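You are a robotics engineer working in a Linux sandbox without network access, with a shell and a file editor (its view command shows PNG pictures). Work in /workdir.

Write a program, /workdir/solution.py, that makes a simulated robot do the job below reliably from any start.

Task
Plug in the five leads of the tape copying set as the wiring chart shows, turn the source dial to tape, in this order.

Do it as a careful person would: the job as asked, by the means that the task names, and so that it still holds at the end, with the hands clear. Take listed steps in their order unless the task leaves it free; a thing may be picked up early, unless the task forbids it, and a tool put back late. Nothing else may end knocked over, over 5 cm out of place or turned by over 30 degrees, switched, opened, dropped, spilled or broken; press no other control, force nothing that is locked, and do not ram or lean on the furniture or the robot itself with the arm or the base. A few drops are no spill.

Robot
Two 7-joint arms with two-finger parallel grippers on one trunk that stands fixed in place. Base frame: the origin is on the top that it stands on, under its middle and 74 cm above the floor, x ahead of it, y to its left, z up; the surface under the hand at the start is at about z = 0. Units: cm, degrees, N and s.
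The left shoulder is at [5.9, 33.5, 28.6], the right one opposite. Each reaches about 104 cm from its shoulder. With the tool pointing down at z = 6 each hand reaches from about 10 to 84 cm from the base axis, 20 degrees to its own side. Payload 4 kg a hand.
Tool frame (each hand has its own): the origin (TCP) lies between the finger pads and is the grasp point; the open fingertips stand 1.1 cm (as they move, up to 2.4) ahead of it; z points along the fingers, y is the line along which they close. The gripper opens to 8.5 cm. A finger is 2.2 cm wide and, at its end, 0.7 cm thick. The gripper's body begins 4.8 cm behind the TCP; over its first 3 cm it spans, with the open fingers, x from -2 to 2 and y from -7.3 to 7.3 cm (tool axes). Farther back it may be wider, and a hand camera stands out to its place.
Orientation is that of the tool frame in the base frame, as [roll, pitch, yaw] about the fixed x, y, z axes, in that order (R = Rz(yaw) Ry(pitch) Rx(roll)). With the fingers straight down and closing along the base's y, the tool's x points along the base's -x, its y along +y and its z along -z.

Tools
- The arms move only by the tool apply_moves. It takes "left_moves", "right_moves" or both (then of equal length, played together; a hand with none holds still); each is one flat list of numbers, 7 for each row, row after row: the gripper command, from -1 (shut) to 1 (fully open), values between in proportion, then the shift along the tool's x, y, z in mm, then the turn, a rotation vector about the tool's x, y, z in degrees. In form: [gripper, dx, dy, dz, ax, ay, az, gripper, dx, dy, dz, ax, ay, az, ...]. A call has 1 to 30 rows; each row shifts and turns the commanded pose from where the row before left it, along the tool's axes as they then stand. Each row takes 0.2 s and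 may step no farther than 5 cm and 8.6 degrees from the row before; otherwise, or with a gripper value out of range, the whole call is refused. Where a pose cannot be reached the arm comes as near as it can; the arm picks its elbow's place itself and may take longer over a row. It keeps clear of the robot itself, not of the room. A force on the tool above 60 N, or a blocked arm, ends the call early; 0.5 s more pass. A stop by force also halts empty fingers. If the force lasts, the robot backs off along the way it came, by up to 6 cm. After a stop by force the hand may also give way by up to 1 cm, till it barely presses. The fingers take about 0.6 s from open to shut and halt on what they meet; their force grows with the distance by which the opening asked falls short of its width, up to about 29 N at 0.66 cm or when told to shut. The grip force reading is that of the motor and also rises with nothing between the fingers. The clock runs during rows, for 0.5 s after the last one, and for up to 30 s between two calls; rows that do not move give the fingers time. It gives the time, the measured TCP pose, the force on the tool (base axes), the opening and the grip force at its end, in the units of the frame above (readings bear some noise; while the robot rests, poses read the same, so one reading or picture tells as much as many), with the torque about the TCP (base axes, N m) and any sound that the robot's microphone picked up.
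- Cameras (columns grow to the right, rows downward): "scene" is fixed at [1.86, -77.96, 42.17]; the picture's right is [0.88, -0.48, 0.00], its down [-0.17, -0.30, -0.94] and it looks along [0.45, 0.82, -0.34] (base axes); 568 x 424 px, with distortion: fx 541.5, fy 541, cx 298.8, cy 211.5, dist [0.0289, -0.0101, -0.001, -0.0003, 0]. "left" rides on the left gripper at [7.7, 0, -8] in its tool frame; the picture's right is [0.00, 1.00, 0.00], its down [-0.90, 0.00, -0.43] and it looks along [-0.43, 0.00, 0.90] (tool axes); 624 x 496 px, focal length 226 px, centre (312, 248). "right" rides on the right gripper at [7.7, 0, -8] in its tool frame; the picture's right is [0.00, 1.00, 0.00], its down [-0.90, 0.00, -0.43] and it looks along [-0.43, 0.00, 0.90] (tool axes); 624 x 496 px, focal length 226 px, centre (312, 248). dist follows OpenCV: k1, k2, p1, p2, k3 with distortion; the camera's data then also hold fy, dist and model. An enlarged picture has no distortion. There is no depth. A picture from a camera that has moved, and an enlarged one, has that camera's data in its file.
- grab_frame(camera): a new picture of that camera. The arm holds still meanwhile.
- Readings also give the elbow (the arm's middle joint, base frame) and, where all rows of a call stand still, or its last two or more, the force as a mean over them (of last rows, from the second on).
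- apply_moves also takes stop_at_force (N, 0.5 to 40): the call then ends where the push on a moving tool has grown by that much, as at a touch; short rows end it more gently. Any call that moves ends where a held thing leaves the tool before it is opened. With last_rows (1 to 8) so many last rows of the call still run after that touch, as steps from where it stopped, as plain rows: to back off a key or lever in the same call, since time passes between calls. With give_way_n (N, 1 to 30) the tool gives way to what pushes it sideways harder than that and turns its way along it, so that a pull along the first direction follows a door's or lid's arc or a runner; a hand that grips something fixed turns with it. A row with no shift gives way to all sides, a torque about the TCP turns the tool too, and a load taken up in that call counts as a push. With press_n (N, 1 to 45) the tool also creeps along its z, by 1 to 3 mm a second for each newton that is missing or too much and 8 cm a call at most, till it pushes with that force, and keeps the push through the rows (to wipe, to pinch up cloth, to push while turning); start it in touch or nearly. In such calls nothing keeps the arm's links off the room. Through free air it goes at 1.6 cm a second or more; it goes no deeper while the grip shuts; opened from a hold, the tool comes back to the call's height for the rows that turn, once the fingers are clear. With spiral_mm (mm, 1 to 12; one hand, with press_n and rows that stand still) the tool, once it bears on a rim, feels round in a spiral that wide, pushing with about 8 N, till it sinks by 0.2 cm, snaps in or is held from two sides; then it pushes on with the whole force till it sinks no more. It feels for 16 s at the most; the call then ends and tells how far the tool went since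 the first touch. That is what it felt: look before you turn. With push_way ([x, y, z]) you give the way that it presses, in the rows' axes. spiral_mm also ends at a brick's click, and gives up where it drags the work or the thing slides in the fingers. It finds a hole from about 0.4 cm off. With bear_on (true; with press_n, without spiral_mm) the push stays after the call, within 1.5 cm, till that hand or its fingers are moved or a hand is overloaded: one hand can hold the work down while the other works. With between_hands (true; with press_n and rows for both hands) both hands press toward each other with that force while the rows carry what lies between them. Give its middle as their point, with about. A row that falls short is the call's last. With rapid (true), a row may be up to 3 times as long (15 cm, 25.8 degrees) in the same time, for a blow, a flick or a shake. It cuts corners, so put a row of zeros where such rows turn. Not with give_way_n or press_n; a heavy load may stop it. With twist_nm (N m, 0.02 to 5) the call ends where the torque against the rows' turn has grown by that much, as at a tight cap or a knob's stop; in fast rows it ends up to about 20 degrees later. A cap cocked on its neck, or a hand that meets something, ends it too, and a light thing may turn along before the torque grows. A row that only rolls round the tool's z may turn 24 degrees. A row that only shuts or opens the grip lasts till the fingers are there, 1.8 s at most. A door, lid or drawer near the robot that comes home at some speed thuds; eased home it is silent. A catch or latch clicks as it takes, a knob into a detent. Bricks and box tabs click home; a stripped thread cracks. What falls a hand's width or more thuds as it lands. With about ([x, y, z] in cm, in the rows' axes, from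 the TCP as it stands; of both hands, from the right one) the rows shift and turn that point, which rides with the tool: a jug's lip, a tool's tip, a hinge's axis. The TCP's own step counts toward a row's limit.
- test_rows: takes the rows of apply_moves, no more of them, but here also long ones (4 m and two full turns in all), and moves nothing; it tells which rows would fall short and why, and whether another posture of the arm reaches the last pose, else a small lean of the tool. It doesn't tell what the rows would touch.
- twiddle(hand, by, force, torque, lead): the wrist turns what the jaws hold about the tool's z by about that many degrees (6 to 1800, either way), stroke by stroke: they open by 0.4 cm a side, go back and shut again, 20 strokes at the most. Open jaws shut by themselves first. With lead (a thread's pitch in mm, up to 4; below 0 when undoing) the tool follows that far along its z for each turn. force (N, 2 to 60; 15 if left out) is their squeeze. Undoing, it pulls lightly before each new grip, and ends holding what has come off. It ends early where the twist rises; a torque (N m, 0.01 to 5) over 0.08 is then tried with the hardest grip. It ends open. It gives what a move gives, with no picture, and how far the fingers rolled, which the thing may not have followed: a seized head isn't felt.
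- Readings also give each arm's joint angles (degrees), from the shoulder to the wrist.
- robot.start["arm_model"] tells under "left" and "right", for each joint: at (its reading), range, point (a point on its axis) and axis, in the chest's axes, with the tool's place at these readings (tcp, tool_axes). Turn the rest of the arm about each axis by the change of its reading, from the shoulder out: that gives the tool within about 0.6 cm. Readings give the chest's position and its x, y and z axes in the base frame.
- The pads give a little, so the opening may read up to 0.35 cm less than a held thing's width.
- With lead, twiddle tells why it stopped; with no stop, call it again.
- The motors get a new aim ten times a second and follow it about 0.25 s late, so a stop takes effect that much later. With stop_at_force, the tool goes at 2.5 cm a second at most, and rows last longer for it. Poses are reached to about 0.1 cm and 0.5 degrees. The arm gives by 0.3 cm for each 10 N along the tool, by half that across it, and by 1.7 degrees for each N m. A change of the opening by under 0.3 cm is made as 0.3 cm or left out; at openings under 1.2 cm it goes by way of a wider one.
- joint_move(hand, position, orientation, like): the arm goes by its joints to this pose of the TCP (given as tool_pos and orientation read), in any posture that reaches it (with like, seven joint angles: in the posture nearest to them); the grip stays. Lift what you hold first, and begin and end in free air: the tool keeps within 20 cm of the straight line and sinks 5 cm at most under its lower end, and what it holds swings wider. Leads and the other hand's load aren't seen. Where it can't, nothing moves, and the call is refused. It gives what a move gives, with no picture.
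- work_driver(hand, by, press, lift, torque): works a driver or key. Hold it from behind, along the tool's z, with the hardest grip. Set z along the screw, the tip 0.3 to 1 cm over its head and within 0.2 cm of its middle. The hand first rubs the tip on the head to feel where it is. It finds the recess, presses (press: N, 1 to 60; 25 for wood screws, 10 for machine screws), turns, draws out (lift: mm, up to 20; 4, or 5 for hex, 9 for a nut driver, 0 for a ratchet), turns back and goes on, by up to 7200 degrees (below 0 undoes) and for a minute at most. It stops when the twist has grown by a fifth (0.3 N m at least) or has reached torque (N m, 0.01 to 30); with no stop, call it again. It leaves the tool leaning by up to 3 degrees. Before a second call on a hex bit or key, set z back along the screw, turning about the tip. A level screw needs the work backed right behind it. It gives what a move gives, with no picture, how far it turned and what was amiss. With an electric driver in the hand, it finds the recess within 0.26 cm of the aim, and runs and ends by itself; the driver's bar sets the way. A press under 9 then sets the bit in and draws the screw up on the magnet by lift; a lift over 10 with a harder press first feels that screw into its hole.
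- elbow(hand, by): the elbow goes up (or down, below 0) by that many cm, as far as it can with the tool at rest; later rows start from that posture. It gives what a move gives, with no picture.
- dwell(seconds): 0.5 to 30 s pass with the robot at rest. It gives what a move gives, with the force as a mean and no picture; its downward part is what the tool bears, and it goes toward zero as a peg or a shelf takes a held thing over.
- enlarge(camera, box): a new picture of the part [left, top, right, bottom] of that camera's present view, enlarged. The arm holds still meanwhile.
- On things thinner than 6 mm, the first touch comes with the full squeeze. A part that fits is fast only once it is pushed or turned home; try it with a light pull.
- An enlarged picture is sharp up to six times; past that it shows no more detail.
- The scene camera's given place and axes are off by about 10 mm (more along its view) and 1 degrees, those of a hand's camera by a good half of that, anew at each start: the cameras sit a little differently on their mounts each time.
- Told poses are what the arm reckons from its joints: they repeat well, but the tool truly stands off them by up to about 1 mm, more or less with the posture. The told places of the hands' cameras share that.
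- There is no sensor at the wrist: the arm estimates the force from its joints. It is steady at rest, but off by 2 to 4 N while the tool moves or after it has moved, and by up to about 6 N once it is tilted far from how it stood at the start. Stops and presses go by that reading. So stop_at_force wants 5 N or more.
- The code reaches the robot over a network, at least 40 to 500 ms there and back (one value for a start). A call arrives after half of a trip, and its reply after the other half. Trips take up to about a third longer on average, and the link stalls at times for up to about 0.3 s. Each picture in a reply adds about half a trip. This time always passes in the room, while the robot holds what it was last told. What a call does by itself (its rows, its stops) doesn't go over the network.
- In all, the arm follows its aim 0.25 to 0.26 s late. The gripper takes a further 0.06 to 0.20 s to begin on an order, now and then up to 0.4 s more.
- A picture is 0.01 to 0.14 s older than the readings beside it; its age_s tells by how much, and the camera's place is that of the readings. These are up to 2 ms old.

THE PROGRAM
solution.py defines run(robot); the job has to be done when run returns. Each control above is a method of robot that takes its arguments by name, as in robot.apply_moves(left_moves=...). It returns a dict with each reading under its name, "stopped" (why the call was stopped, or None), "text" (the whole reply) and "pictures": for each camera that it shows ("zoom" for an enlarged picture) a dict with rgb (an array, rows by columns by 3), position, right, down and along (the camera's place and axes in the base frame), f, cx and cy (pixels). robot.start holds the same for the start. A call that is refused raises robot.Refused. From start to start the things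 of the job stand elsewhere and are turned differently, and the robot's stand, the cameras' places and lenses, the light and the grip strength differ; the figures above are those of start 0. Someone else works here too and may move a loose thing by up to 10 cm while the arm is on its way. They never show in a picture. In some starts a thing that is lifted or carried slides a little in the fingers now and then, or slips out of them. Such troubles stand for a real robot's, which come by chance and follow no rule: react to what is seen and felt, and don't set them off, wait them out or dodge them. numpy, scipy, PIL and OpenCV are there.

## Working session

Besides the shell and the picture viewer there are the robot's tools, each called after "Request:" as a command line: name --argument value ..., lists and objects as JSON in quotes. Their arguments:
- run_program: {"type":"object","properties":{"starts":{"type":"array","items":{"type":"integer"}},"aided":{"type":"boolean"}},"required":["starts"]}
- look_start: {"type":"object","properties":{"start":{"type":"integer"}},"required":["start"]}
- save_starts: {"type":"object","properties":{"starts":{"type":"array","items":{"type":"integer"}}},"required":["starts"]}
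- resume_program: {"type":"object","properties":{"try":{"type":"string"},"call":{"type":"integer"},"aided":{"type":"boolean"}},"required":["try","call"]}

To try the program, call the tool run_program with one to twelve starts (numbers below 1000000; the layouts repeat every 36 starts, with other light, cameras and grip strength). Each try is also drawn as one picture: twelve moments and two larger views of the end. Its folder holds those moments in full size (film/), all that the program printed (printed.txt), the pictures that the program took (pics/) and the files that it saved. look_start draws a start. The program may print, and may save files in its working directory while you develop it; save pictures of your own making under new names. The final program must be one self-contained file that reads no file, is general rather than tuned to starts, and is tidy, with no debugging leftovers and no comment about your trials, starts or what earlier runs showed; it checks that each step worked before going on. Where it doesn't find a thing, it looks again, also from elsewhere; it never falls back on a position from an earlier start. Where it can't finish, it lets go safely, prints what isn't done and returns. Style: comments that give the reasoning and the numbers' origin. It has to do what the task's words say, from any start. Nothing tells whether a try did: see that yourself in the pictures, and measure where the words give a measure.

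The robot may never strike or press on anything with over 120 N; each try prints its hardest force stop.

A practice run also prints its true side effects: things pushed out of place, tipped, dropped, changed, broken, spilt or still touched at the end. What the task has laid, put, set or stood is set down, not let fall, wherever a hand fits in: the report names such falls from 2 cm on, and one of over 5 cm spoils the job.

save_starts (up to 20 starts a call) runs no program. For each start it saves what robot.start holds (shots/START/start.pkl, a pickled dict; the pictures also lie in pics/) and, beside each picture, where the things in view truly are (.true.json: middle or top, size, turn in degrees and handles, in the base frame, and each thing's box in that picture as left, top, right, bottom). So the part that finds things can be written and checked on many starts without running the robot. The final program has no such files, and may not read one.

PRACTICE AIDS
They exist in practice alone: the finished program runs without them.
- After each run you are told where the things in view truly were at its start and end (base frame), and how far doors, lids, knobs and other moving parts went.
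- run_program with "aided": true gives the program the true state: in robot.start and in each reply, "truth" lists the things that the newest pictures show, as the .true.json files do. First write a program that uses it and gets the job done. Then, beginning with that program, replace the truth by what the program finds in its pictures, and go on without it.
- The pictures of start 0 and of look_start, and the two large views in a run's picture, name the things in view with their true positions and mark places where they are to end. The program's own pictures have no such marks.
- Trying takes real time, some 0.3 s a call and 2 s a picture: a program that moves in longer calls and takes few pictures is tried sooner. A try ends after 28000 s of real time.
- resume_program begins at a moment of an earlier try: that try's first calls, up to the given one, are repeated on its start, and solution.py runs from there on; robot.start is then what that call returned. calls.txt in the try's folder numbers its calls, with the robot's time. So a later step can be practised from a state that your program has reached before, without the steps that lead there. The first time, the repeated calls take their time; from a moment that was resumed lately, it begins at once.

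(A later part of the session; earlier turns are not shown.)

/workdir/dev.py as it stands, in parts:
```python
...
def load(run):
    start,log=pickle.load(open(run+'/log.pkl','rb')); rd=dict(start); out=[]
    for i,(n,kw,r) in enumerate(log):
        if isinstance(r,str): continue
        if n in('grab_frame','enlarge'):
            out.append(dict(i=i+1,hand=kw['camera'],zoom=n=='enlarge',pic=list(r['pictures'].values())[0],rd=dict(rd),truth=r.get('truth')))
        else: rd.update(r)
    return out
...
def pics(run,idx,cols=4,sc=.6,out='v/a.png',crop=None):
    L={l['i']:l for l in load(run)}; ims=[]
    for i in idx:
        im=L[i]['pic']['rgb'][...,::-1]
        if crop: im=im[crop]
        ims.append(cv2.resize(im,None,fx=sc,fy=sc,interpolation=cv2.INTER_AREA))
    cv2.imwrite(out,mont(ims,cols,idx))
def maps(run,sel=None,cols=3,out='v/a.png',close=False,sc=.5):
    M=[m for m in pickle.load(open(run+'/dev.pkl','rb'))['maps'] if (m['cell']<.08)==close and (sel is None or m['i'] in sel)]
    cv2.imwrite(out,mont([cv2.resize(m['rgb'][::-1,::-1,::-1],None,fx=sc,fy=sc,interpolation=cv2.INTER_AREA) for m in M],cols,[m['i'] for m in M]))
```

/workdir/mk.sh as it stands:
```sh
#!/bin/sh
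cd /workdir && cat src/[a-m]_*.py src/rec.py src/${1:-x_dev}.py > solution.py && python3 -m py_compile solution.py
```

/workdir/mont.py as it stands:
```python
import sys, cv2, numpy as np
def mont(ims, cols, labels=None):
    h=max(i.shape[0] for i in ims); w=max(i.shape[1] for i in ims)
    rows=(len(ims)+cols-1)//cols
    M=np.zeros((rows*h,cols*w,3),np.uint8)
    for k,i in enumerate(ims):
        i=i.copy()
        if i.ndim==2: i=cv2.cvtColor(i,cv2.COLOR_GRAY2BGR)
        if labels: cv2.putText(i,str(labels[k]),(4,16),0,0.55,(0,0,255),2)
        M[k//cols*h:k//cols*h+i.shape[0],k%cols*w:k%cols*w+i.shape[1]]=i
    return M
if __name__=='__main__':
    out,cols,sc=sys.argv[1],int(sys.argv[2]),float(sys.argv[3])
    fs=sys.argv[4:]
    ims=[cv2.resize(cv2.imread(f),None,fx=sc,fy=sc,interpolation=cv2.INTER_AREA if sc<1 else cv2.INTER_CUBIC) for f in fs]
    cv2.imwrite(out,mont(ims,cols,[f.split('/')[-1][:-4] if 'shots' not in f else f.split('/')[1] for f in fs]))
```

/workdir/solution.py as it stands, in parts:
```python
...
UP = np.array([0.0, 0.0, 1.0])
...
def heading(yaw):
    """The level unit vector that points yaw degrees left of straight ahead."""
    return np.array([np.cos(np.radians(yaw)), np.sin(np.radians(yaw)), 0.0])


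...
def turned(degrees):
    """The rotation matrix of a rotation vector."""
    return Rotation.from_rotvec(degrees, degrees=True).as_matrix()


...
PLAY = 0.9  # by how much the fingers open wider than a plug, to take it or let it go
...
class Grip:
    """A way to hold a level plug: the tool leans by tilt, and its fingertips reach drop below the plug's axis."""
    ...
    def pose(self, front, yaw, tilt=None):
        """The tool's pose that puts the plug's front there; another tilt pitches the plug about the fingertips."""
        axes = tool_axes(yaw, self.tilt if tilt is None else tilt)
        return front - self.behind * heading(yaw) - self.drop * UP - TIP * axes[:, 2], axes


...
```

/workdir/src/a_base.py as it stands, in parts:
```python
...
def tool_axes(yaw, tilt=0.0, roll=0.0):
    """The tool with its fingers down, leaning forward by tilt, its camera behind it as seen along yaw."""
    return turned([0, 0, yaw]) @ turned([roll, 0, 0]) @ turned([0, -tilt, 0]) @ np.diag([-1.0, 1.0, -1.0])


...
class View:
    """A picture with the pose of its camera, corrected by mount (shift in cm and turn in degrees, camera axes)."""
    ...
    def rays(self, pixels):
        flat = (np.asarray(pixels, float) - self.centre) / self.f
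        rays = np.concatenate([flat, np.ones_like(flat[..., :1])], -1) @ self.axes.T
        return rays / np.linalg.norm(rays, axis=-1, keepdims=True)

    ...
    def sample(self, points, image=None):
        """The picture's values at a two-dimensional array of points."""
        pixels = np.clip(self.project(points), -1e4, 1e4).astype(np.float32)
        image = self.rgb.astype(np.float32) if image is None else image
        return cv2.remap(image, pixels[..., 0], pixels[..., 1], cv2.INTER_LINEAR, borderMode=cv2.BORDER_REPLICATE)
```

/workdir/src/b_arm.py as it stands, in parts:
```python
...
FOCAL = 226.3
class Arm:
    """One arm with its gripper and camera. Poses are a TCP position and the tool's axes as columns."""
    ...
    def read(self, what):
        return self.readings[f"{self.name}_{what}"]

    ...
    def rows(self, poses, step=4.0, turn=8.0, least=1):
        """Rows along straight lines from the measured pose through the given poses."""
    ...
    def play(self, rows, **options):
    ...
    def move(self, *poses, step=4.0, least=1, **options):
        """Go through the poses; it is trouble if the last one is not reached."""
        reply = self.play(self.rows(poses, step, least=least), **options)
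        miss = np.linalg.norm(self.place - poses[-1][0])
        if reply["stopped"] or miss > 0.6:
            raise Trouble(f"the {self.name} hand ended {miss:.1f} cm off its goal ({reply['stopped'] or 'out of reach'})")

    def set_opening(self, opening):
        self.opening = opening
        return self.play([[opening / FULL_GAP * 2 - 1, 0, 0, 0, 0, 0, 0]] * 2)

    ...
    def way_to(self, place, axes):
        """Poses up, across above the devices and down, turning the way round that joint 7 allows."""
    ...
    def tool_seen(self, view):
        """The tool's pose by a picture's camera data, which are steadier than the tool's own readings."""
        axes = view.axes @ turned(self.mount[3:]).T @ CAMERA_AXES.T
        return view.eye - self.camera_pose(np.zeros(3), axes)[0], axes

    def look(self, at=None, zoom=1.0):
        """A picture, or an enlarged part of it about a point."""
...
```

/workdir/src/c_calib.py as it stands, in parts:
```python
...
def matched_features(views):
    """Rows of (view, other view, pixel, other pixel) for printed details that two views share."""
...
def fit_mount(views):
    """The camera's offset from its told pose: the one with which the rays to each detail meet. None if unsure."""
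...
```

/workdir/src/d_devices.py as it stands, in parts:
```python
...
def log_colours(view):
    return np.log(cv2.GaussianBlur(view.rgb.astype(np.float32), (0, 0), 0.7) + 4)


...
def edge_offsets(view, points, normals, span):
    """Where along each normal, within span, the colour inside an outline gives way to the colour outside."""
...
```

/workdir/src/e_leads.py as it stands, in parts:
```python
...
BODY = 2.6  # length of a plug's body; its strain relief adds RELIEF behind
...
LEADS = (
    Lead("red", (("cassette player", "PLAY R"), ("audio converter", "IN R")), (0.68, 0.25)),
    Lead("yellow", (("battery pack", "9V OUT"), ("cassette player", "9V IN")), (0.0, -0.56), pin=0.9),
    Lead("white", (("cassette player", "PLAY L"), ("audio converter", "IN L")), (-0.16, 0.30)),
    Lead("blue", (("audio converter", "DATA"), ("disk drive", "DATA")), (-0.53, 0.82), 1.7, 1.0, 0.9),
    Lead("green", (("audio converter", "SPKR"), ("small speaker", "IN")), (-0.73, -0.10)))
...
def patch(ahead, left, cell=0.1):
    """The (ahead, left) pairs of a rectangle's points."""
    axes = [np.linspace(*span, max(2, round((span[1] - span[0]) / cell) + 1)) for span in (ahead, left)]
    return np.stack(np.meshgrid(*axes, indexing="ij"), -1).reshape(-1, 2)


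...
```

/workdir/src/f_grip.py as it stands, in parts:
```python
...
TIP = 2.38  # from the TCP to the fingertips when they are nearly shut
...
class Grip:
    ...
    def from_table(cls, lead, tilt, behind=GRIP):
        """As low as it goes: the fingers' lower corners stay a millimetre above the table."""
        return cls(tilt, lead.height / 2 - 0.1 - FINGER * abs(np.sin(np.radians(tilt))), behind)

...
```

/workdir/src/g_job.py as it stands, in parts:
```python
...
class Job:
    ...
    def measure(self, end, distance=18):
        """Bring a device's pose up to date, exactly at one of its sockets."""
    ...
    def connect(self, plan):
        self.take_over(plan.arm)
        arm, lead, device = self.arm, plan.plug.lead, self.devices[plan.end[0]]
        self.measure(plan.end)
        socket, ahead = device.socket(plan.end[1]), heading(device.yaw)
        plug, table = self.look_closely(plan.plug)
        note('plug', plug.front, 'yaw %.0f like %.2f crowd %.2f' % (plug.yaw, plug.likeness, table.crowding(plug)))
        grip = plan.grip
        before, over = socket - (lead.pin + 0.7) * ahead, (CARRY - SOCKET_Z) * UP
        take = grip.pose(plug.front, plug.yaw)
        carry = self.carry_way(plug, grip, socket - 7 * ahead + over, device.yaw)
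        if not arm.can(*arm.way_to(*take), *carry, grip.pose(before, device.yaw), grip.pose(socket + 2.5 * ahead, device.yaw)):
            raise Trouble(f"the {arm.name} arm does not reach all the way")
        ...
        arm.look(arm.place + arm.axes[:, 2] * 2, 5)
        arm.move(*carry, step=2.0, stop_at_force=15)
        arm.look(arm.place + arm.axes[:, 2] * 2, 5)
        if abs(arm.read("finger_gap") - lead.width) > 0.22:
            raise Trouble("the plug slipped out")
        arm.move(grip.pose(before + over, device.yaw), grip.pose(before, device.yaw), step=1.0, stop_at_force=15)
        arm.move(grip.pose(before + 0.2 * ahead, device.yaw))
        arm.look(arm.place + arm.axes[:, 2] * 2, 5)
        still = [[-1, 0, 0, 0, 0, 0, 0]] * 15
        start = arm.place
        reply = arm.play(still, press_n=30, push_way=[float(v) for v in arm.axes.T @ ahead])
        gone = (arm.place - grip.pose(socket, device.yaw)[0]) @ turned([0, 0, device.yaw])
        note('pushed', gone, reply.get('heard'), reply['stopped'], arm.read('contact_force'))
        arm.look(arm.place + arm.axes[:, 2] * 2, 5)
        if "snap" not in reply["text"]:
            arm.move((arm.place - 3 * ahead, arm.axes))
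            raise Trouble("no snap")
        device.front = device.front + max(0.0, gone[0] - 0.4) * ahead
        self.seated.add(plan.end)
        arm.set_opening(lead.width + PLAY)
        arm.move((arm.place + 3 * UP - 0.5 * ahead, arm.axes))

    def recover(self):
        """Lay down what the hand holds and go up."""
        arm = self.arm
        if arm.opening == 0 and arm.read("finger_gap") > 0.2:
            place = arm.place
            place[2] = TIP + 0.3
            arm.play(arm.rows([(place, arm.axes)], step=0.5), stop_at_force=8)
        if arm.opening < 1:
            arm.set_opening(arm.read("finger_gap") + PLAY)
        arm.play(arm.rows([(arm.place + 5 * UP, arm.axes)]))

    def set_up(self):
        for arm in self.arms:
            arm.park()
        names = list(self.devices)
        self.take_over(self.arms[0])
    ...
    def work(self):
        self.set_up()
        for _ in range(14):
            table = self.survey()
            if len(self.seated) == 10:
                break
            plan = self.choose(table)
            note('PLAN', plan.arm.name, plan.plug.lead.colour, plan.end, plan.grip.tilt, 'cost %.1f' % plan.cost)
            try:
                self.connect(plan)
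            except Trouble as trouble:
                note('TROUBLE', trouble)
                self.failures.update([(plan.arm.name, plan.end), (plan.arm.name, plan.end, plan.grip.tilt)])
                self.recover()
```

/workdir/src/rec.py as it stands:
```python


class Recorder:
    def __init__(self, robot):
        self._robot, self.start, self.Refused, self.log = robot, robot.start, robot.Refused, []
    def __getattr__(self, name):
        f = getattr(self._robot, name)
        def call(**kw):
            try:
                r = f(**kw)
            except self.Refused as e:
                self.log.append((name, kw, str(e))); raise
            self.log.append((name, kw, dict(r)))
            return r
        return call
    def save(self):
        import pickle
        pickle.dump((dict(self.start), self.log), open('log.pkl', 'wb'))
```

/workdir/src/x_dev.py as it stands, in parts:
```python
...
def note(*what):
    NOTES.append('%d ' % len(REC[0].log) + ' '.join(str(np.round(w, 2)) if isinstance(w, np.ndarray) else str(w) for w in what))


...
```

```bash
cd /workdir && cat > mkres.py <<'EOF'
"""python3 mkres.py RUN MAPINDEX [x_file]: build solution.py that resumes at the survey that ended at that call"""
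import pickle, sys, subprocess
run, i = sys.argv[1], int(sys.argv[2])
d = pickle.load(open(f'runs/{run}/dev.pkl', 'rb'))
m = [m for m in d['maps'] if m['i'] == i][0]
subprocess.run(['./mk.sh', *sys.argv[3:]])
state = dict(mounts={k: v.tolist() for k, v in d['mounts'].items()}, hand=m['hand'], seated=list(m['seated']),
             devices={n: (f.tolist(), float(y)) for n, (f, y) in m['devices'].items()})
open('solution.py', 'a').write(f'''

STATE = {state!r}


def restore(job):
    for a in job.arms:
        a.mount = np.array(STATE['mounts'][a.name]); a.parked = a.name != STATE['hand']; a.opening = a.read('finger_gap')
        if not a.parked: job.arm = a
    job.seated = set(STATE['seated'])
    for n, (f, y) in STATE['devices'].items(): job.devices[n].front, job.devices[n].yaw = np.array(f), y


Job.set_up = restore
''')
EOF
python3 - <<'EOF'
s=open('/workdir/src/g_job.py').read()
old=s[s.index("        still = [[-1"):s.index("    def recover")]
new='''        start = arm.place
        reply = arm.push(ahead, 4.5, 15)
        for i in range(12):
            reply = arm.play([[-1, *(arm.axes.T @ ahead * 4), 0, 0, 0]])
            note('  step', (arm.place - grip.pose(socket, device.yaw)[0]) @ turned([0, 0, device.yaw]), arm.read('contact_force'), reply.get('heard'))
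            if 'snap' in reply['text'] or np.array(arm.read('contact_force')) @ ahead < -27:
                break
        arm.look(arm.place + arm.axes[:, 2] * 2, 5)
        arm.move((arm.place - 0 * ahead, arm.axes)) if False else arm.play([[-1, *(arm.axes.T @ ahead * -4 * (i + 0.5)), 0, 0, 0]])
        self.seated.add(plan.end)
        arm.set_opening(lead.width + PLAY + 0.5)
        arm.play(arm.rows([(arm.place + 3 * UP - 0.5 * ahead, arm.axes)]))

    def settle(self, device):
        """Slide a device back against the batten."""
        arm, ahead = self.arm, heading(device.yaw)
        grip = Grip(15, 0.0, 1.1 + 1.0)
        place, axes = grip.pose(device.front - 1.6 * UP, device.yaw)
        arm.move(*arm.way_to(place + 4 * UP, axes))
        arm.set_opening(0.0)
        arm.move((place, axes))
        arm.push(ahead, 6.0, 22)
        gone = (arm.place - place) @ ahead - 1.0
        note('settled', device.name, '%.1f' % gone)
        device.front = device.front + gone * ahead
        arm.play(arm.rows([(arm.place - ahead, axes), (arm.place - 2 * ahead + 5 * UP, axes)]))

'''
s=s.replace(old,new)
s=s.replace("        self.measure(plan.end)\n","        self.settle(device)\n        self.measure(plan.end)\n")
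s=s.replace("for _ in range(14):","for _ in range(3):")
open('/workdir/src/g_job.py','w').write(s)
s=open('/workdir/src/b_arm.py').read()
s=s.replace('''    def set_opening(''','''    def push(self, way, distance, force):
        """Go straight along a direction until the push has grown by force; the arm then eases off by itself."""
        return self.play(self.rows([(self.place + distance * way, self.axes)], step=max(0.2, distance / 29)), stop_at_force=force)

    def set_opening(''')
open('/workdir/src/b_arm.py','w').write(s)
EOF
python3 mkres.py 009_start0 86
```

```text
(no output)
```

Request:
resume_program --try "009_start0" --call 86

```text
start 0: the program ran to its end; ended at 313 s after 118 calls; force stops 0; side effects: none; picture: runs/014_start0/film.png
truly, at the start (base frame, cm): red lead middle [22.2, 26.8, 0.3]; red plug middle [34.3, 28.5, 0.6], turned -97.0 degrees; red plug middle [33.6, 22.2, 0.6], turned -97.0 degrees; yellow lead middle [22.0, 9.1, 0.3]; yellow plug middle [32.3, 15.4, 0.6], turned -74.0 degrees; yellow plug middle [34.1, 9.2, 0.6], turned -74.0 degrees; green lead middle [23.7, 0.2, 0.3]; green plug middle [35.6, 3.3, 0.6], turned -90.0 degrees; green plug middle [35.6, -3.1, 0.6], turned -90.0 degrees; white lead middle [27.1, -20.0, 0.2]; white plug middle [37.9, -17.0, 0.6], turned -75.0 degrees; white plug middle [39.5, -23.2, 0.6], turned -75.0 degrees; blue lead middle [21.0, -26.3, 0.3]; blue plug middle [32.8, -23.9, 0.5], turned -94.0 degrees; blue plug middle [32.3, -30.3, 0.5], turned -94.0 degrees; source dial middle [50.8, -6.9, 8.1], turned to 0.0 degrees (shut 0.0, open 120.0)
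truly, at the end (base frame, cm): red lead middle [34.1, 3.2, 1.9]; red plug middle [45.9, 9.3, 3.6], turned -90.0 degrees; red plug middle [45.5, -2.8, 3.6], turned -90.0 degrees; yellow lead middle [31.4, 25.8, 1.0]; yellow plug middle [45.4, 33.8, 3.5], turned -82.0 degrees; yellow plug middle [34.9, 9.8, 0.6], turned -148.0 degrees; green lead middle [23.7, 0.2, 0.3]; green plug middle [35.6, 3.3, 0.6], turned -90.0 degrees; green plug middle [35.6, -3.1, 0.6], turned -90.0 degrees; white lead middle [27.1, -20.0, 0.2]; white plug middle [37.9, -17.0, 0.6], turned -75.0 degrees; white plug middle [39.5, -23.2, 0.6], turned -75.0 degrees; blue lead middle [21.0, -26.3, 0.3]; blue plug middle [32.8, -23.9, 0.5], turned -94.0 degrees; blue plug middle [32.3, -30.3, 0.5], turned -94.0 degrees; source dial middle [53.0, -6.8, 8.1], turned to 0.0 degrees (shut 0.0, open 120.0)
truly, parts that move: source dial turns from 0 (shut) to 120 (open) degrees: 0 at the start, 0 to 0 on the way, 0 at the end
seated 3 troubles 0
```

```bash
cd /workdir && cat runs/014*/notes.txt | cut -c1-150
```

```text
3 PLAN right red ('audio converter', 'IN R') 12 cost 4.3
7 settled audio converter 2.3
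16 socket ('audio converter', 'IN R') [47.04 -2.76  3.6 ] yaw 0.1 pattern 1.0 like 0.79 share 1.00
18 plug [34.82 22.03  0.6 ] yaw -8 like 0.97 crowd 0.00
23 picked gap 1.20 high -0.02
31   step [-0.36 -0.06  0.01] [-9.7, -3.3, 1.0] None
32   step [-0.34 -0.06  0.03] [-15.0, -3.6, 2.2] None
33   step [-0.26 -0.06  0.03] [-21.4, -4.7, 4.1] None
34   step [-0.17 -0.06 -0.01] [-27.5, -7.6, 5.0] None
41 PLAN right red ('cassette player', 'PLAY R') 8 cost 1.9
45 settled cassette player 2.0
54 socket ('cassette player', 'PLAY R') [47.08  9.38  3.57] yaw 0.3 pattern 0.0 like 0.74 share 1.00
56 plug [34.5  26.77  0.6 ] yaw 68 like 0.97 crowd 0.17
61 picked gap 1.20 high -0.04
69   step [-0.2  -0.05 -0.02] [-7.8, -3.8, 0.7] None
70   step [-0.18 -0.05 -0.01] [-15.2, -6.4, 2.7] None
71   step [-0.14 -0.04 -0.01] [-20.4, -8.5, 4.8] None
72   step [ 0.31 -0.05  0.03] [-20.8, -7.4, 4.2] snap
79 PLAN left yellow ('battery pack', '9V OUT') 8 cost 5.5
86 settled battery pack 1.9
95 socket ('battery pack', '9V OUT') [46.7  33.94  3.72] yaw 7.6 pattern 7.5 like 0.81 share 1.00
97 plug [33.8  15.79  0.6 ] yaw 16 like 0.97 crowd 0.00
102 picked gap 1.20 high -0.03
110   step [0.26 0.07 0.04] [-6.7, -0.5, 1.4] None
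111   step [0.28 0.08 0.06] [-13.4, -1.3, 3.7] None
112   step [0.3  0.09 0.07] [-18.9, -3.8, 6.6] None
113   step [0.35 0.07 0.03] [-23.4, -3.7, 7.9] None
114   step [ 0.55  0.07 -0.05] [-27.9, -3.8, 6.3] None
```

```bash
cd /workdir && cat > src/x_push.py <<'EOF'
def run(robot):
    robot = Recorder(robot)
    rd = dict(robot.start)
    a = Arm(robot, 'right', rd)
    a.set_opening(2.6)
    def show(tag, r):
        print(tag, a.read('tool_pos'), a.read('orientation'), a.read('contact_force'), a.read('finger_gap'), r.get('heard', ''), (r['stopped'] or '')[30:60])
        return r
    def truth():
        T = robot.grab_frame(camera='right')['truth']
        p = min([t for t in T if t['name'] == 'red plug'], key=lambda t: abs(t['centre'][1] + 3))
        print('  truth', p['centre'], p['yaw'], p['tilt'], [t['centre'] for t in T if 'dial' in t['name']])
        return np.array(p['centre']), p['yaw'] + 90
    c, yaw = truth()
    ahead = heading(0)
    g = Grip(25, 0.3, 2.6 + 1.35)
    p, ax = g.pose(np.array([c[0] + 1.15, -2.78, 3.6]), 0)
    a.move((p + 2 * UP, ax), (p, ax))
    show('shut', a.set_opening(0))
    for i in range(16):
        r = show('step', a.play([[-1, *(a.axes.T @ ahead * 3), 0, 0, 0]]))
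        if a.read('contact_force')[0] < -46 or 'snap' in r['text'] or r['stopped']: break
    truth()
    a.look(a.place + a.axes[:, 2] * 2, 5)
    robot.save()
EOF
./mk.sh x_push; sed -n 120,126p runs/014_start0/calls.txt
```

```text
120 173.1 s apply_moves
121 173.3 s enlarge
122 174.3 s apply_moves
123 175.8 s apply_moves
124 176.8 s apply_moves
125 179.5 s apply_moves
126 179.7 s enlarge
```

Request:
resume_program --try "014_start0" --call 124 --aided true

```text
start 0: the program ran to its end; ended at 197 s after 22 calls; force stops 0; side effects: sp red lead b is still touched; sp red lead is still touched; picture: runs/015_start0/film.png
truly, at the start (base frame, cm): red lead middle [22.2, 26.8, 0.3]; red plug middle [34.3, 28.5, 0.6], turned -97.0 degrees; red plug middle [33.6, 22.2, 0.6], turned -97.0 degrees; yellow lead middle [22.0, 9.1, 0.3]; yellow plug middle [32.3, 15.4, 0.6], turned -74.0 degrees; yellow plug middle [34.1, 9.2, 0.6], turned -74.0 degrees; green lead middle [23.7, 0.2, 0.3]; green plug middle [35.6, 3.3, 0.6], turned -90.0 degrees; green plug middle [35.6, -3.1, 0.6], turned -90.0 degrees; white lead middle [27.1, -20.0, 0.2]; white plug middle [37.9, -17.0, 0.6], turned -75.0 degrees; white plug middle [39.5, -23.2, 0.6], turned -75.0 degrees; blue lead middle [21.0, -26.3, 0.3]; blue plug middle [32.8, -23.9, 0.5], turned -94.0 degrees; blue plug middle [32.3, -30.3, 0.5], turned -94.0 degrees; source dial middle [50.8, -6.9, 8.1], turned to 0.0 degrees (shut 0.0, open 120.0)
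truly, at the end (base frame, cm): red lead middle [31.8, 7.3, 1.4]; red plug middle [34.0, 25.5, 0.6], turned -22.0 degrees; red plug middle [45.5, -2.8, 3.5], turned -91.0 degrees; yellow lead middle [22.0, 9.1, 0.3]; yellow plug middle [32.3, 15.3, 0.6], turned -74.0 degrees; yellow plug middle [34.1, 9.2, 0.6], turned -74.0 degrees; green lead middle [23.7, 0.2, 0.3]; green plug middle [35.6, 3.3, 0.6], turned -90.0 degrees; green plug middle [35.6, -3.1, 0.6], turned -90.0 degrees; white lead middle [27.1, -20.0, 0.2]; white plug middle [37.9, -17.0, 0.6], turned -75.0 degrees; white plug middle [39.5, -23.2, 0.6], turned -75.0 degrees; blue lead middle [21.0, -26.3, 0.3]; blue plug middle [32.8, -23.9, 0.5], turned -94.0 degrees; blue plug middle [32.3, -30.3, 0.5], turned -94.0 degrees; source dial middle [53.0, -6.8, 8.1], turned to 0.0 degrees (shut 0.0, open 120.0)
truly, parts that move: source dial turns from 0 (shut) to 120 (open) degrees: 0 at the start, 0 to 0 on the way, 0 at the end
  truth [45.5, -2.9, 3.5] -89.0 92 [[53.0, -6.8, 8.1]]
shut [41.66, -2.8, 5.46] [179.9, 25.1, -179.9] [-0.5, -1.6, 0.3] 0.36  
step [41.69, -2.78, 5.47] [180.0, 24.8, -179.8] [-6.4, -3.0, 1.8] 0.36  
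step [41.73, -2.77, 5.48] [-179.9, 24.5, -179.6] [-10.5, -3.8, 2.5] 0.4  
step [41.8, -2.76, 5.48] [-179.9, 24.3, -179.5] [-13.8, -4.2, 2.7] 0.4  
step [41.84, -2.73, 5.46] [-179.9, 23.9, -179.5] [-19.3, -5.4, 5.0] 0.4  
step [41.88, -2.71, 5.45] [-179.8, 23.6, -179.3] [-23.6, -5.9, 6.1] 0.4  
step [41.92, -2.7, 5.47] [-179.8, 23.4, -179.2] [-27.8, -7.0, 7.9] 0.4  
step [41.94, -2.71, 5.48] [-179.8, 23.1, -179.1] [-32.5, -7.1, 9.7] 0.44  
step [41.96, -2.7, 5.48] [-179.6, 22.8, -179.0] [-37.1, -8.9, 11.4] 0.44  
step [41.96, -2.71, 5.5] [-179.7, 22.4, -179.0] [-39.6, -7.3, 10.4] 0.44  
step [41.98, -2.7, 5.5] [-179.6, 22.0, -179.4] [-40.3, -6.3, 12.0] 0.44  
step [42.0, -2.7, 5.51] [-179.7, 21.6, -179.6] [-42.1, -4.6, 13.7] 0.44  
step [42.01, -2.7, 5.52] [-179.7, 21.3, -179.8] [-43.1, -3.5, 14.7] 0.4  
step [42.04, -2.69, 5.53] [-179.7, 20.9, 179.9] [-44.3, -2.2, 16.7] 0.4  
step [42.05, -2.69, 5.54] [-179.8, 20.5, 179.7] [-44.7, -1.0, 17.7] 0.4  
step [42.07, -2.69, 5.54] [-179.9, 19.9, 179.2] [-45.3, -0.2, 19.4] 0.4  
step [42.0, -2.71, 5.63] [-179.9, 19.4, 178.8] [-1.8, -2.2, 1.8] 0.33   the arm was blocked; the comm
  truth [45.5, -2.8, 3.5] -91.0 92 [[53.0, -6.8, 8.1]]
```

```bash
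cd /workdir && cat > src/x_push.py <<'EOF'
def run(robot):
    robot = Recorder(robot)
    rd = dict(robot.start)
    a = Arm(robot, 'right', rd)
    a.set_opening(2.6)
    def show(tag, r):
        print(tag, a.read('tool_pos'), a.read('orientation'), a.read('contact_force'), a.read('finger_gap'), r.get('heard', ''), (r['stopped'] or '')[30:60])
        return r
    def truth():
        T = robot.grab_frame(camera='right')['truth']
        p = min([t for t in T if t['name'] == 'red plug'], key=lambda t: abs(t['centre'][1] + 3))
        print('  truth', p['centre'], p['yaw'], p['tilt'], [t['centre'] for t in T if 'dial' in t['name']])
        return np.array(p['centre']), p['yaw'] + 90
    c, yaw = truth()
    ahead = heading(0)
    g = Grip(10, 0.7, 2.6 + 1.3)
    p, ax = g.pose(np.array([c[0] + 1.15, -2.78, 3.6]), 0)
    a.move((p + 2 * UP, ax), (p, ax))
    show('shut', a.set_opening(0))
    for i in range(22):
        f = np.array(a.read('contact_force'))
        step = 0.3 * ahead * (f[0] > -31) + f * (0, 0.04, 0.03)
        r = show('step %s' % np.round(step, 2), a.play([[-1, *(a.axes.T @ step * 10), 0, 0, 0]]))
        if 'snap' in r['text'] or r['stopped']: break
    truth()
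    a.look(a.place + a.axes[:, 2] * 2, 5)
    robot.save()
EOF
./mk.sh x_push
```

```text
(no output)
```

Request:
resume_program --try "014_start0" --call 124 --aided true

```text
start 0: the program ran to its end; ended at 188 s after 13 calls; force stops 0; side effects: sp red lead b is still touched; picture: runs/016_start0/film.png
truly, at the start (base frame, cm): red lead middle [22.2, 26.8, 0.3]; red plug middle [34.3, 28.5, 0.6], turned -97.0 degrees; red plug middle [33.6, 22.2, 0.6], turned -97.0 degrees; yellow lead middle [22.0, 9.1, 0.3]; yellow plug middle [32.3, 15.4, 0.6], turned -74.0 degrees; yellow plug middle [34.1, 9.2, 0.6], turned -74.0 degrees; green lead middle [23.7, 0.2, 0.3]; green plug middle [35.6, 3.3, 0.6], turned -90.0 degrees; green plug middle [35.6, -3.1, 0.6], turned -90.0 degrees; white lead middle [27.1, -20.0, 0.2]; white plug middle [37.9, -17.0, 0.6], turned -75.0 degrees; white plug middle [39.5, -23.2, 0.6], turned -75.0 degrees; blue lead middle [21.0, -26.3, 0.3]; blue plug middle [32.8, -23.9, 0.5], turned -94.0 degrees; blue plug middle [32.3, -30.3, 0.5], turned -94.0 degrees; source dial middle [50.8, -6.9, 8.1], turned to 0.0 degrees (shut 0.0, open 120.0)
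truly, at the end (base frame, cm): red lead middle [32.0, 7.3, 1.3]; red plug middle [34.0, 25.5, 0.6], turned -23.0 degrees; red plug middle [45.9, -2.9, 3.6], turned -90.0 degrees; yellow lead middle [22.0, 9.1, 0.3]; yellow plug middle [32.3, 15.3, 0.6], turned -74.0 degrees; yellow plug middle [34.1, 9.2, 0.6], turned -74.0 degrees; green lead middle [23.7, 0.2, 0.3]; green plug middle [35.6, 3.3, 0.6], turned -90.0 degrees; green plug middle [35.6, -3.1, 0.6], turned -90.0 degrees; white lead middle [27.1, -20.0, 0.2]; white plug middle [37.9, -17.0, 0.6], turned -75.0 degrees; white plug middle [39.5, -23.2, 0.6], turned -75.0 degrees; blue lead middle [21.0, -26.3, 0.3]; blue plug middle [32.8, -23.9, 0.5], turned -94.0 degrees; blue plug middle [32.3, -30.3, 0.5], turned -94.0 degrees; source dial middle [53.0, -6.8, 8.1], turned to 0.0 degrees (shut 0.0, open 120.0)
truly, parts that move: source dial turns from 0 (shut) to 120 (open) degrees: 0 at the start, 0 to 0 on the way, 0 at the end
  truth [45.5, -2.9, 3.5] -89.0 92 [[53.0, -6.8, 8.1]]
shut [42.29, -2.79, 5.22] [180.0, 10.3, -180.0] [0.2, -0.8, 0.2] 0.75  
step [ 0.3  -0.03  0.01] [42.3, -2.79, 5.23] [-179.8, 9.9, -179.9] [-6.6, -2.9, 2.0] 0.75  
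step [ 0.3  -0.12  0.06] [42.31, -2.8, 5.24] [-179.9, 9.6, -179.7] [-10.0, -1.5, 0.8] 0.75  
step [ 0.3  -0.06  0.02] [42.33, -2.82, 5.25] [-180.0, 9.2, -179.6] [-14.6, -1.3, 1.3] 0.75  
step [ 0.3  -0.05  0.04] [42.35, -2.82, 5.26] [-179.9, 8.7, -179.2] [-19.3, -1.5, 2.2] 0.75  
step [ 0.3  -0.06  0.07] [42.37, -2.83, 5.26] [-179.8, 8.3, -179.0] [-24.5, -1.4, 1.5] 0.75  
step [ 0.3  -0.06  0.04] [42.38, -2.81, 5.25] [-179.8, 8.0, -178.9] [-27.9, -1.6, 1.7] 0.75  
step [ 0.3  -0.06  0.05] [42.8, -2.86, 5.34] [-179.9, 8.1, -179.0] [-27.4, -0.6, -0.1] 0.75 snap 
  truth [45.9, -2.9, 3.6] -90.0 91 [[53.0, -6.8, 8.1]]
```

```bash
cd /workdir && python3 - <<'EOF'
from dev import *
r='runs/009_start10'
pics(r,[161,219,277,334,363,395,163,221,279,336,365,397],6,.62,crop=np.s_[:,110:520])
a=cv2.imread('v/a.png')
maps(r,[114,174,232,290,347,408],3,sc=.44)
b=cv2.imread('v/a.png')
W=max(a.shape[1],b.shape[1]); cv2.imwrite('v/a.png',np.vstack([np.pad(x,((0,0),(0,W-x.shape[1]),(0,0))) for x in(a,b)]))
EOF
```

```text
(no output)
```

View /workdir/v/a.png

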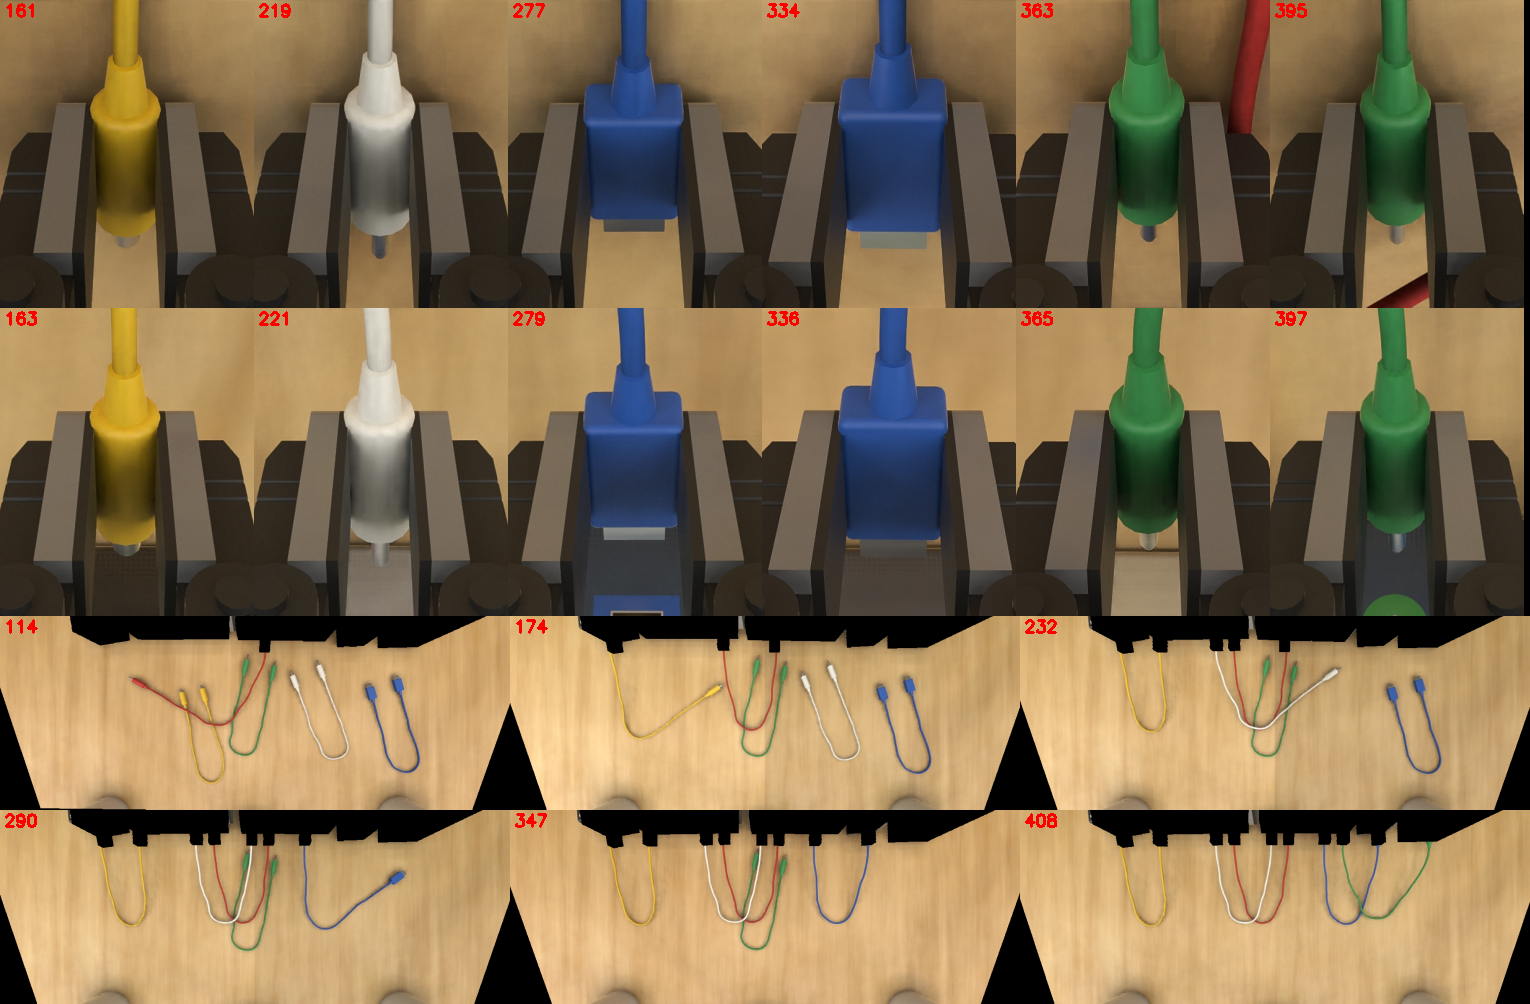

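```bash
cd /workdir && cat >> src/f_grip.py <<'EOF'

    def seen_shifts(self, view, tool, lead):
        """By how much the held plug's front and rear edge look further ahead than they should; None if unseen."""
        place, axes = tool
        frame = axes @ tool_axes(0, self.tilt).T
        front = place + TIP * axes[:, 2] + frame @ (self.behind, 0, self.drop)
        shifts = []
        # From behind and above, the outline is the front's upper rim beside the pin and the rear's lower one.
        for ahead, way, span in ((0.0, 1, (0.5, 0.67)), (-BODY, -1, (0.78, 0.86))):
            left = np.r_[np.linspace(*span, 5), -np.linspace(*span, 5)] * lead.width / 2
            up = np.sqrt(lead.width ** 2 / 4 - left ** 2) if lead.width == lead.height else lead.height / 2 + 0 * left
            points = front + np.stack([ahead + 0 * left, left, way * up], 1) @ frame.T
            outward = np.tile(way * frame[:, 0], (len(left), 1))
            offsets = edge_offsets(view, points, outward, 0.6)
            inside, outside = (np.log(view.sample((points + outward * (offsets[:, None] + step))[None])[0] + 4) for step in (-0.15, 0.15))
            ratio = np.median(inside - outside, axis=0)
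            if (ratio[[0, 2]] - ratio[1]) @ lead.tint < 0.3 * np.dot(lead.tint, lead.tint):
                return None
            shifts.append(way * (np.median(offsets[:5]) + np.median(offsets[5:])) / 2)
        return np.array(shifts)
EOF
cat > t14.py <<'EOF'
from dev import *
import re
for run in ('runs/009_start0','runs/009_start10'):
    D=pickle.load(open(run+'/dev.pkl','rb')); L={l['i']:l for l in load(run)}
    for line in open(run+'/notes.txt'):
        w=line.split()
        if 'PLAN' in line: hand,col,tilt=w[2],w[3],float(w[-3])
        if 'picked' in line:
            a=Arm(None,hand,{}); a.mount=D['mounts'][hand]; lead=[l for l in LEADS if l.colour==col][0]
            g=Grip.from_table(lead,tilt); out=[]
            for k in (1,3):
                if int(w[0])+k in L:
                    v=View(L[int(w[0])+k]['pic'],a.mount); out.append(g.seen_shifts(v,a.tool_seen(v),lead))
            print(run[9:],w[0],hand,col,tilt,w[-1],*out)
EOF
python3 t14.py
```

```text
start0 100 right red 12.0 -0.03 [-0.21 -0.25] None
start0 132 left red 12.0 0.00 None None
start0 162 left red 8.0 0.00 [-0.03 -0.09] None
start0 195 right red 8.0 -0.01 None None
start0 223 left yellow 8.0 0.06 [-0.05 -0.11] None
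start0 255 right yellow 12.0 0.04 [-0.24 -0.25] [-0.24  0.39]
start0 301 left white 8.0 -0.04 [-0.02 -0.1 ] None
start0 366 right white 12.0 0.06 None
start10 100 right red 12.0 -0.02 [-0.07 -0.16] [-0.06 -0.15]
start10 129 right red 12.0 0.01 [-0.  -0.1] [-0.01 -0.1 ]
start10 160 left yellow 8.0 -0.01 [-0.27 -0.14] [ 0.04 -0.13]
start10 189 left yellow 8.0 0.07 [-0.14 -0.22] [ 0.24 -0.2 ]
start10 218 left white 8.0 -0.01 [-0.06 -0.2 ] [-0.05 -0.18]
start10 247 left white 12.0 0.01 [-0.17 -0.25] None
start10 276 left blue 12.0 -0.05 [ 0.3  -0.13] None
start10 333 right blue 8.0 -0.03 [-0.1  -0.14] [-0.1  -0.14]
start10 362 right green 15.0 0.10 [-0.26 -0.25] [-0.25 -0.24]
start10 394 left green 12.0 0.01 [-0.2  -0.28] [-0.18 -0.29]
```

```bash
cd /workdir && python3 - <<'EOF'
s=open('/workdir/src/f_grip.py').read()
s=s[:s.index('    def seen_shifts')]+'''    def seen_shifts(self, view, tool, lead):
        """By how much the held plug's front and rear edge look further ahead than they should, against the wood."""
        place, axes = tool
        frame = axes @ tool_axes(0, self.tilt).T
        front = place + TIP * axes[:, 2] + frame @ (self.behind, 0, self.drop)
        image = log_colours(view)
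        tints = image[..., (0, 2)] - image[..., 1:2]
        wood = np.median(view.sample((front + patch((-5.5, -4.0), (-2.5, 2.5)) @ frame.T[:2])[None], tints)[0], axis=0)
        steps = np.linspace(-0.7, 0.7, 71)
        shifts = []
        # From behind and above, the outline is the front's upper rim beside the pin and the rear's lower one.
        for ahead, way, span in ((0.0, 1, (0.5, 0.67)), (-BODY, -1, (0.76, 0.84))):
            left = np.r_[np.linspace(*span, 5), -np.linspace(*span, 5)] * lead.width / 2
            up = np.sqrt(lead.width ** 2 / 4 - left ** 2) if lead.width == lead.height else lead.height / 2 + 0 * left
            edge = front + np.stack([ahead + 0 * left, left, way * up], 1) @ frame.T
            share = (view.sample(edge[:, None] + way * steps[:, None] * frame[:, 0], tints) - wood) @ lead.tint / np.dot(lead.tint, lead.tint)
            sides = cv2.blur(share.reshape(2, 5, -1).mean(1), (3, 1))
            inside = (sides > max(0.4, 0.6 * np.percentile(sides, 85)))[:, ::-1]
            shifts.append(way * np.mean([steps[::-1][row.argmax()] if row.any() else -1.0 for row in inside]))
        return np.array(shifts)
'''
open('/workdir/src/f_grip.py','w').write(s)
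EOF
python3 t14.py
```

```text
start0 100 right red 12.0 -0.03 [-0.23 -0.23] [-0.23 -0.21]
start0 132 left red 12.0 0.00 [0.7 0.7] [0.7 1. ]
start0 162 left red 8.0 0.00 [-0.06 -0.07] [-0.06 -0.06]
start0 195 right red 8.0 -0.01 [0.7 1. ] [0.7  0.15]
start0 223 left yellow 8.0 0.06 [-0.08 -0.08] [-0.08 -0.07]
start0 255 right yellow 12.0 0.04 [-0.27 -0.21] [-0.27 -0.21]
start0 301 left white 8.0 -0.04 [-0.03 -0.09] [ 0.7  -0.06]
start0 366 right white 12.0 0.06 [0.7 1. ]
start10 100 right red 12.0 -0.02 [-0.1  -0.13] [-0.09 -0.11]
start10 129 right red 12.0 0.01 [-0.04 -0.07] [-0.02 -0.07]
start10 160 left yellow 8.0 -0.01 [-0.06 -0.1 ] [-0.06 -0.1 ]
start10 189 left yellow 8.0 0.07 [-0.17 -0.19] [-0.17 -0.18]
start10 218 left white 8.0 -0.01 [-0.08 -0.17] [ 0.7  -0.15]
start10 247 left white 12.0 0.01 [-0.19 -0.23] [ 0.7  -0.46]
start10 276 left blue 12.0 -0.05 [-0.1  -0.12] [-0.1 -0.1]
start10 333 right blue 8.0 -0.03 [-0.11 -0.12] [-0.11 -0.11]
start10 362 right green 15.0 0.10 [-0.3  -0.22] [-0.29 -0.2 ]
start10 394 left green 12.0 0.01 [-0.23 -0.25] [-0.2  -0.24]
```

```bash
cd /workdir && cat > t15.py <<'EOF'
from dev import *
for run in ('runs/009_start0','runs/009_start10'):
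    D=pickle.load(open(run+'/dev.pkl','rb')); L={l['i']:l for l in load(run)}
    print(D['mounts'])
    for line in open(run+'/notes.txt'):
        w=line.split()
        if 'PLAN' in line: hand,col,tilt=w[2],w[3],float(w[-3])
        if 'picked' in line and w[3] in('1.20','1.68'):
            a=Arm(None,hand,{}); a.mount=D['mounts'][hand]; lead=[l for l in LEADS if l.colour==col][0]
            g=Grip.from_table(lead,tilt)
            v=View(L[int(w[0])+1]['pic'],a.mount); place,axes=a.tool_seen(v)
            frame = axes @ tool_axes(0, g.tilt).T
            front = place + TIP * axes[:, 2] + frame @ (g.behind, 0, g.drop)
            P=front+np.array([[x,0,0] for x in np.linspace(-3.6,-3.3,6)])@frame.T
            o=[np.median(edge_offsets(v,P+s*.33*frame[:,1],np.tile(s*frame[:,1],(6,1)),.3)) for s in(1,-1)]
            print(run[9:],w[0],hand,col,'lateral %.2f'%((o[0]-o[1])/2))
EOF
python3 t15.py
```

```text
{'left': array([ 0.21,  0.31,  0.14, -0.08, -0.22,  0.35]), 'right': array([ 0.01,  0.69, -1.26,  0.58, -0.58,  0.06])}
start0 100 right red lateral 0.01
start0 162 left red lateral -0.04
start0 223 left yellow lateral -0.02
start0 255 right yellow lateral 0.03
start0 301 left white lateral -0.02
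{'left': array([ 0.04, -0.32, -0.26, -0.26, -0.13,  0.11]), 'right': array([ 0.24,  0.08,  0.62, -0.06, -0.39, -0.01])}
start10 100 right red lateral 0.09
start10 160 left yellow lateral -0.01
start10 189 left yellow lateral -0.02
start10 218 left white lateral -0.01
start10 247 left white lateral -0.00
start10 276 left blue lateral -0.01
start10 333 right blue lateral 0.09
start10 362 right green lateral 0.08
start10 394 left green lateral -0.02
```

```bash
cd /workdir && cat > t16.py <<'EOF'
from dev import *
run='runs/009_start10'
L=load(run); D=pickle.load(open(run+'/dev.pkl','rb'))
print({k:v for k,v in L[0]['pic'].items() if k!='rgb'})
for a,b in zip(L,L[1:]):
    if b['i']==a['i']+1 and b['i']<200:
        A,B=View(a['pic'],np.zeros(6)),View(b['pic'],np.zeros(6))
        print(a['i'],B.eye-A.eye,Rotation.from_matrix(A.axes.T@B.axes).as_rotvec(degrees=True),a['pic'].get('age_s'))
for h in('left','right'):
    V=[View(l['pic'],np.zeros(6)) for l in L if l['hand']==h and not l['zoom']][:8]
    m=matched_features(V); print(h,len(m),collections.Counter(zip(m[:,0].astype(int).tolist(),m[:,1].astype(int).tolist())).most_common(30))
    print(fit_mount(V))
    for k in range(8): print(' without',k,fit_mount(V[:k]+V[k+1:]))
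EOF
python3 t16.py
```

```text
{'position': array([38.77, -5.09, 33.29]), 'right': array([-0.,  1., -0.]), 'down': array([0.96, 0.  , 0.27]), 'along': array([ 0.27, -0.  , -0.96]), 'f': 226.3, 'cx': 312.0, 'cy': 248.0, 'age_s': 0.019}
34 [-0.01 -0.01  0.  ] [-0.    0.01 -0.02] 0.043
66 [0.   0.02 0.  ] [-0.01 -0.04  0.02] 0.043
79 [-0.01  0.01  0.  ] [-0.   -0.01  0.02] 0.025
85 [ 0.01  0.   -0.02] [0.02 0.01 0.02] 0.045
89 [-0.02  0.    0.02] [0.02 0.03 0.01] 0.05
113 [0.01 0.   0.  ] [ 0.02 -0.    0.01] 0.047
118 [0.   0.   0.03] [0.02 0.02 0.02] 0.023
142 [ 0.01  0.01 -0.01] [ 0.01 -0.01  0.  ] 0.046
149 [ 0.02 -0.01  0.02] [-0.01  0.01  0.  ] 0.04
173 [ 0.01  0.01 -0.01] [-0.   -0.01 -0.02] 0.037
178 [-0.01  0.    0.  ] [0.01 0.02 0.02] 0.018
left 877 [((6, 7), 79), ((5, 7), 61), ((3, 5), 56), ((3, 7), 53), ((0, 1), 52), ((4, 5), 52), ((3, 4), 49), ((3, 6), 46), ((4, 7), 45), ((2, 3), 41), ((5, 6), 39), ((2, 5), 37), ((2, 7), 31), ((1, 4), 25), ((4, 6), 25), ((0, 7), 24), ((0, 4), 23), ((1, 3), 23), ((2, 4), 21), ((0, 3), 18), ((1, 7), 14), ((2, 6), 13), ((0, 2), 10), ((1, 2), 10), ((0, 5), 9), ((0, 6), 8), ((1, 5), 8), ((1, 6), 5)]
[ 0.04 -0.32 -0.26 -0.26 -0.13  0.11]
 without 0 [ 0.03 -0.31 -0.27 -0.24 -0.11  0.11]
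 without 1 [ 0.04 -0.33 -0.28 -0.24 -0.1   0.11]
 without 2 [ 0.05 -0.32 -0.26 -0.27 -0.14  0.11]
 without 3 [ 0.05 -0.33 -0.28 -0.27 -0.13  0.13]
 without 4 [ 0.02 -0.3  -0.28 -0.25 -0.11  0.09]
 without 5 [ 0.04 -0.33 -0.23 -0.27 -0.12  0.09]
 without 6 [ 0.04 -0.31 -0.25 -0.27 -0.16  0.14]
 without 7 [ 0.07 -0.31 -0.28 -0.22 -0.17  0.08]
right 864 [((6, 7), 65), ((3, 4), 63), ((3, 7), 62), ((4, 7), 61), ((4, 5), 58), ((3, 6), 56), ((0, 1), 49), ((5, 7), 48), ((2, 3), 43), ((3, 5), 41), ((4, 6), 40), ((2, 7), 36), ((2, 4), 32), ((5, 6), 30), ((0, 3), 25), ((2, 5), 24), ((0, 7), 23), ((2, 6), 16), ((0, 5), 14), ((0, 4), 13), ((0, 6), 12), ((1, 3), 12), ((0, 2), 11), ((1, 2), 11), ((1, 4), 6), ((1, 5), 6), ((1, 7), 5), ((1, 6), 2)]
[ 0.24  0.08  0.62 -0.06 -0.39 -0.01]
 without 0 [ 0.24  0.17  0.58 -0.04 -0.49 -0.04]
 without 1 [ 0.2   0.24  0.69 -0.08 -0.36 -0.08]
 without 2 [ 0.25  0.09  0.59 -0.11 -0.37 -0.06]
 without 3 [ 0.28  0.21  0.73  0.09 -0.37  0.3 ]
 without 4 [ 0.21  0.04  0.71 -0.05 -0.3  -0.17]
 without 5 [ 0.18  0.01  0.57 -0.17 -0.25 -0.12]
 without 6 [ 0.25  0.03  0.59 -0.11 -0.47  0.04]
 without 7 [ 0.25  0.09  0.64  0.03 -0.43  0.08]
```

```bash
cd /workdir && cat > t16.py <<'EOF'
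from dev import *
def res(V,m,mount):
    F=[View(v.picture,mount) for v in V]; out=[]
    for i,j,*p in m:
        i,j=int(i),int(j); a,b=F[i].rays(p[:2]),F[j].rays(p[2:]); d=F[j].eye-F[i].eye
        A,B=np.cross(d,a),np.cross(d,b); out.append(FOCAL*A@b/np.sqrt(A@A+B@B))
    return np.array(out)
for run in ('runs/009_start10','runs/009_start0'):
  L=load(run); D=pickle.load(open(run+'/dev.pkl','rb'))
  for h in('left','right'):
    P=[l for l in L if l['hand']==h and not l['zoom']][:8]
    V=[View(l['pic'],np.zeros(6)) for l in P]
    a=Arm(None,h,{})
    d=[]
    for l,v in zip(P,V):
        a.readings=l['rd']; p,ax=a.tool_seen(v); d.append((np.linalg.norm(p-a.place),np.degrees(Rotation.from_matrix(ax.T@a.axes).magnitude())))
    m=matched_features(V); r=res(V,m,D['mounts'][h])
    print(run,h,'med',np.median(abs(r)).round(2),'per view',np.array([np.median(abs(r[(m[:,0]==k)|(m[:,1]==k)])) for k in range(8)]),'moved',np.array(d).T)
EOF
python3 t16.py; python3 - <<'EOF'
from dev import *
r='runs/009_start10'
L=load(r); P=[l['i'] for l in L if l['hand']=='right' and not l['zoom']][:8]
pics(r,P,4,.6)
EOF
```

```text
runs/009_start10 left med 0.21 per view [0.24 0.33 0.25 0.18 0.24 0.16 0.23 0.16] moved [[0.12 0.07 0.08 0.11 0.1  0.1  0.06 0.11]
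 [0.14 0.06 0.11 0.14 0.1  0.05 0.03 0.17]]
runs/009_start10 right med 0.39 per view [0.25 0.21 0.48 0.47 0.43 0.4  0.54 0.3 ] moved [[0.04 0.05 0.02 0.08 0.11 0.07 0.07 0.08]
 [0.15 0.14 0.04 0.11 0.11 0.13 0.08 0.13]]
runs/009_start0 left med 0.22 per view [0.2  0.19 0.32 0.2  0.24 0.23 0.31 0.19] moved [[0.12 0.13 0.13 0.09 0.05 0.08 0.07 0.05]
 [0.06 0.2  0.1  0.13 0.17 0.04 0.09 0.09]]
runs/009_start0 right med 0.29 per view [0.25 0.2  0.54 0.27 0.32 0.34 0.37 0.23] moved [[0.06 0.05 0.06 0.05 0.09 0.07 0.09 0.08]
 [0.05 0.15 0.13 0.18 0.14 0.13 0.18 0.16]]
```

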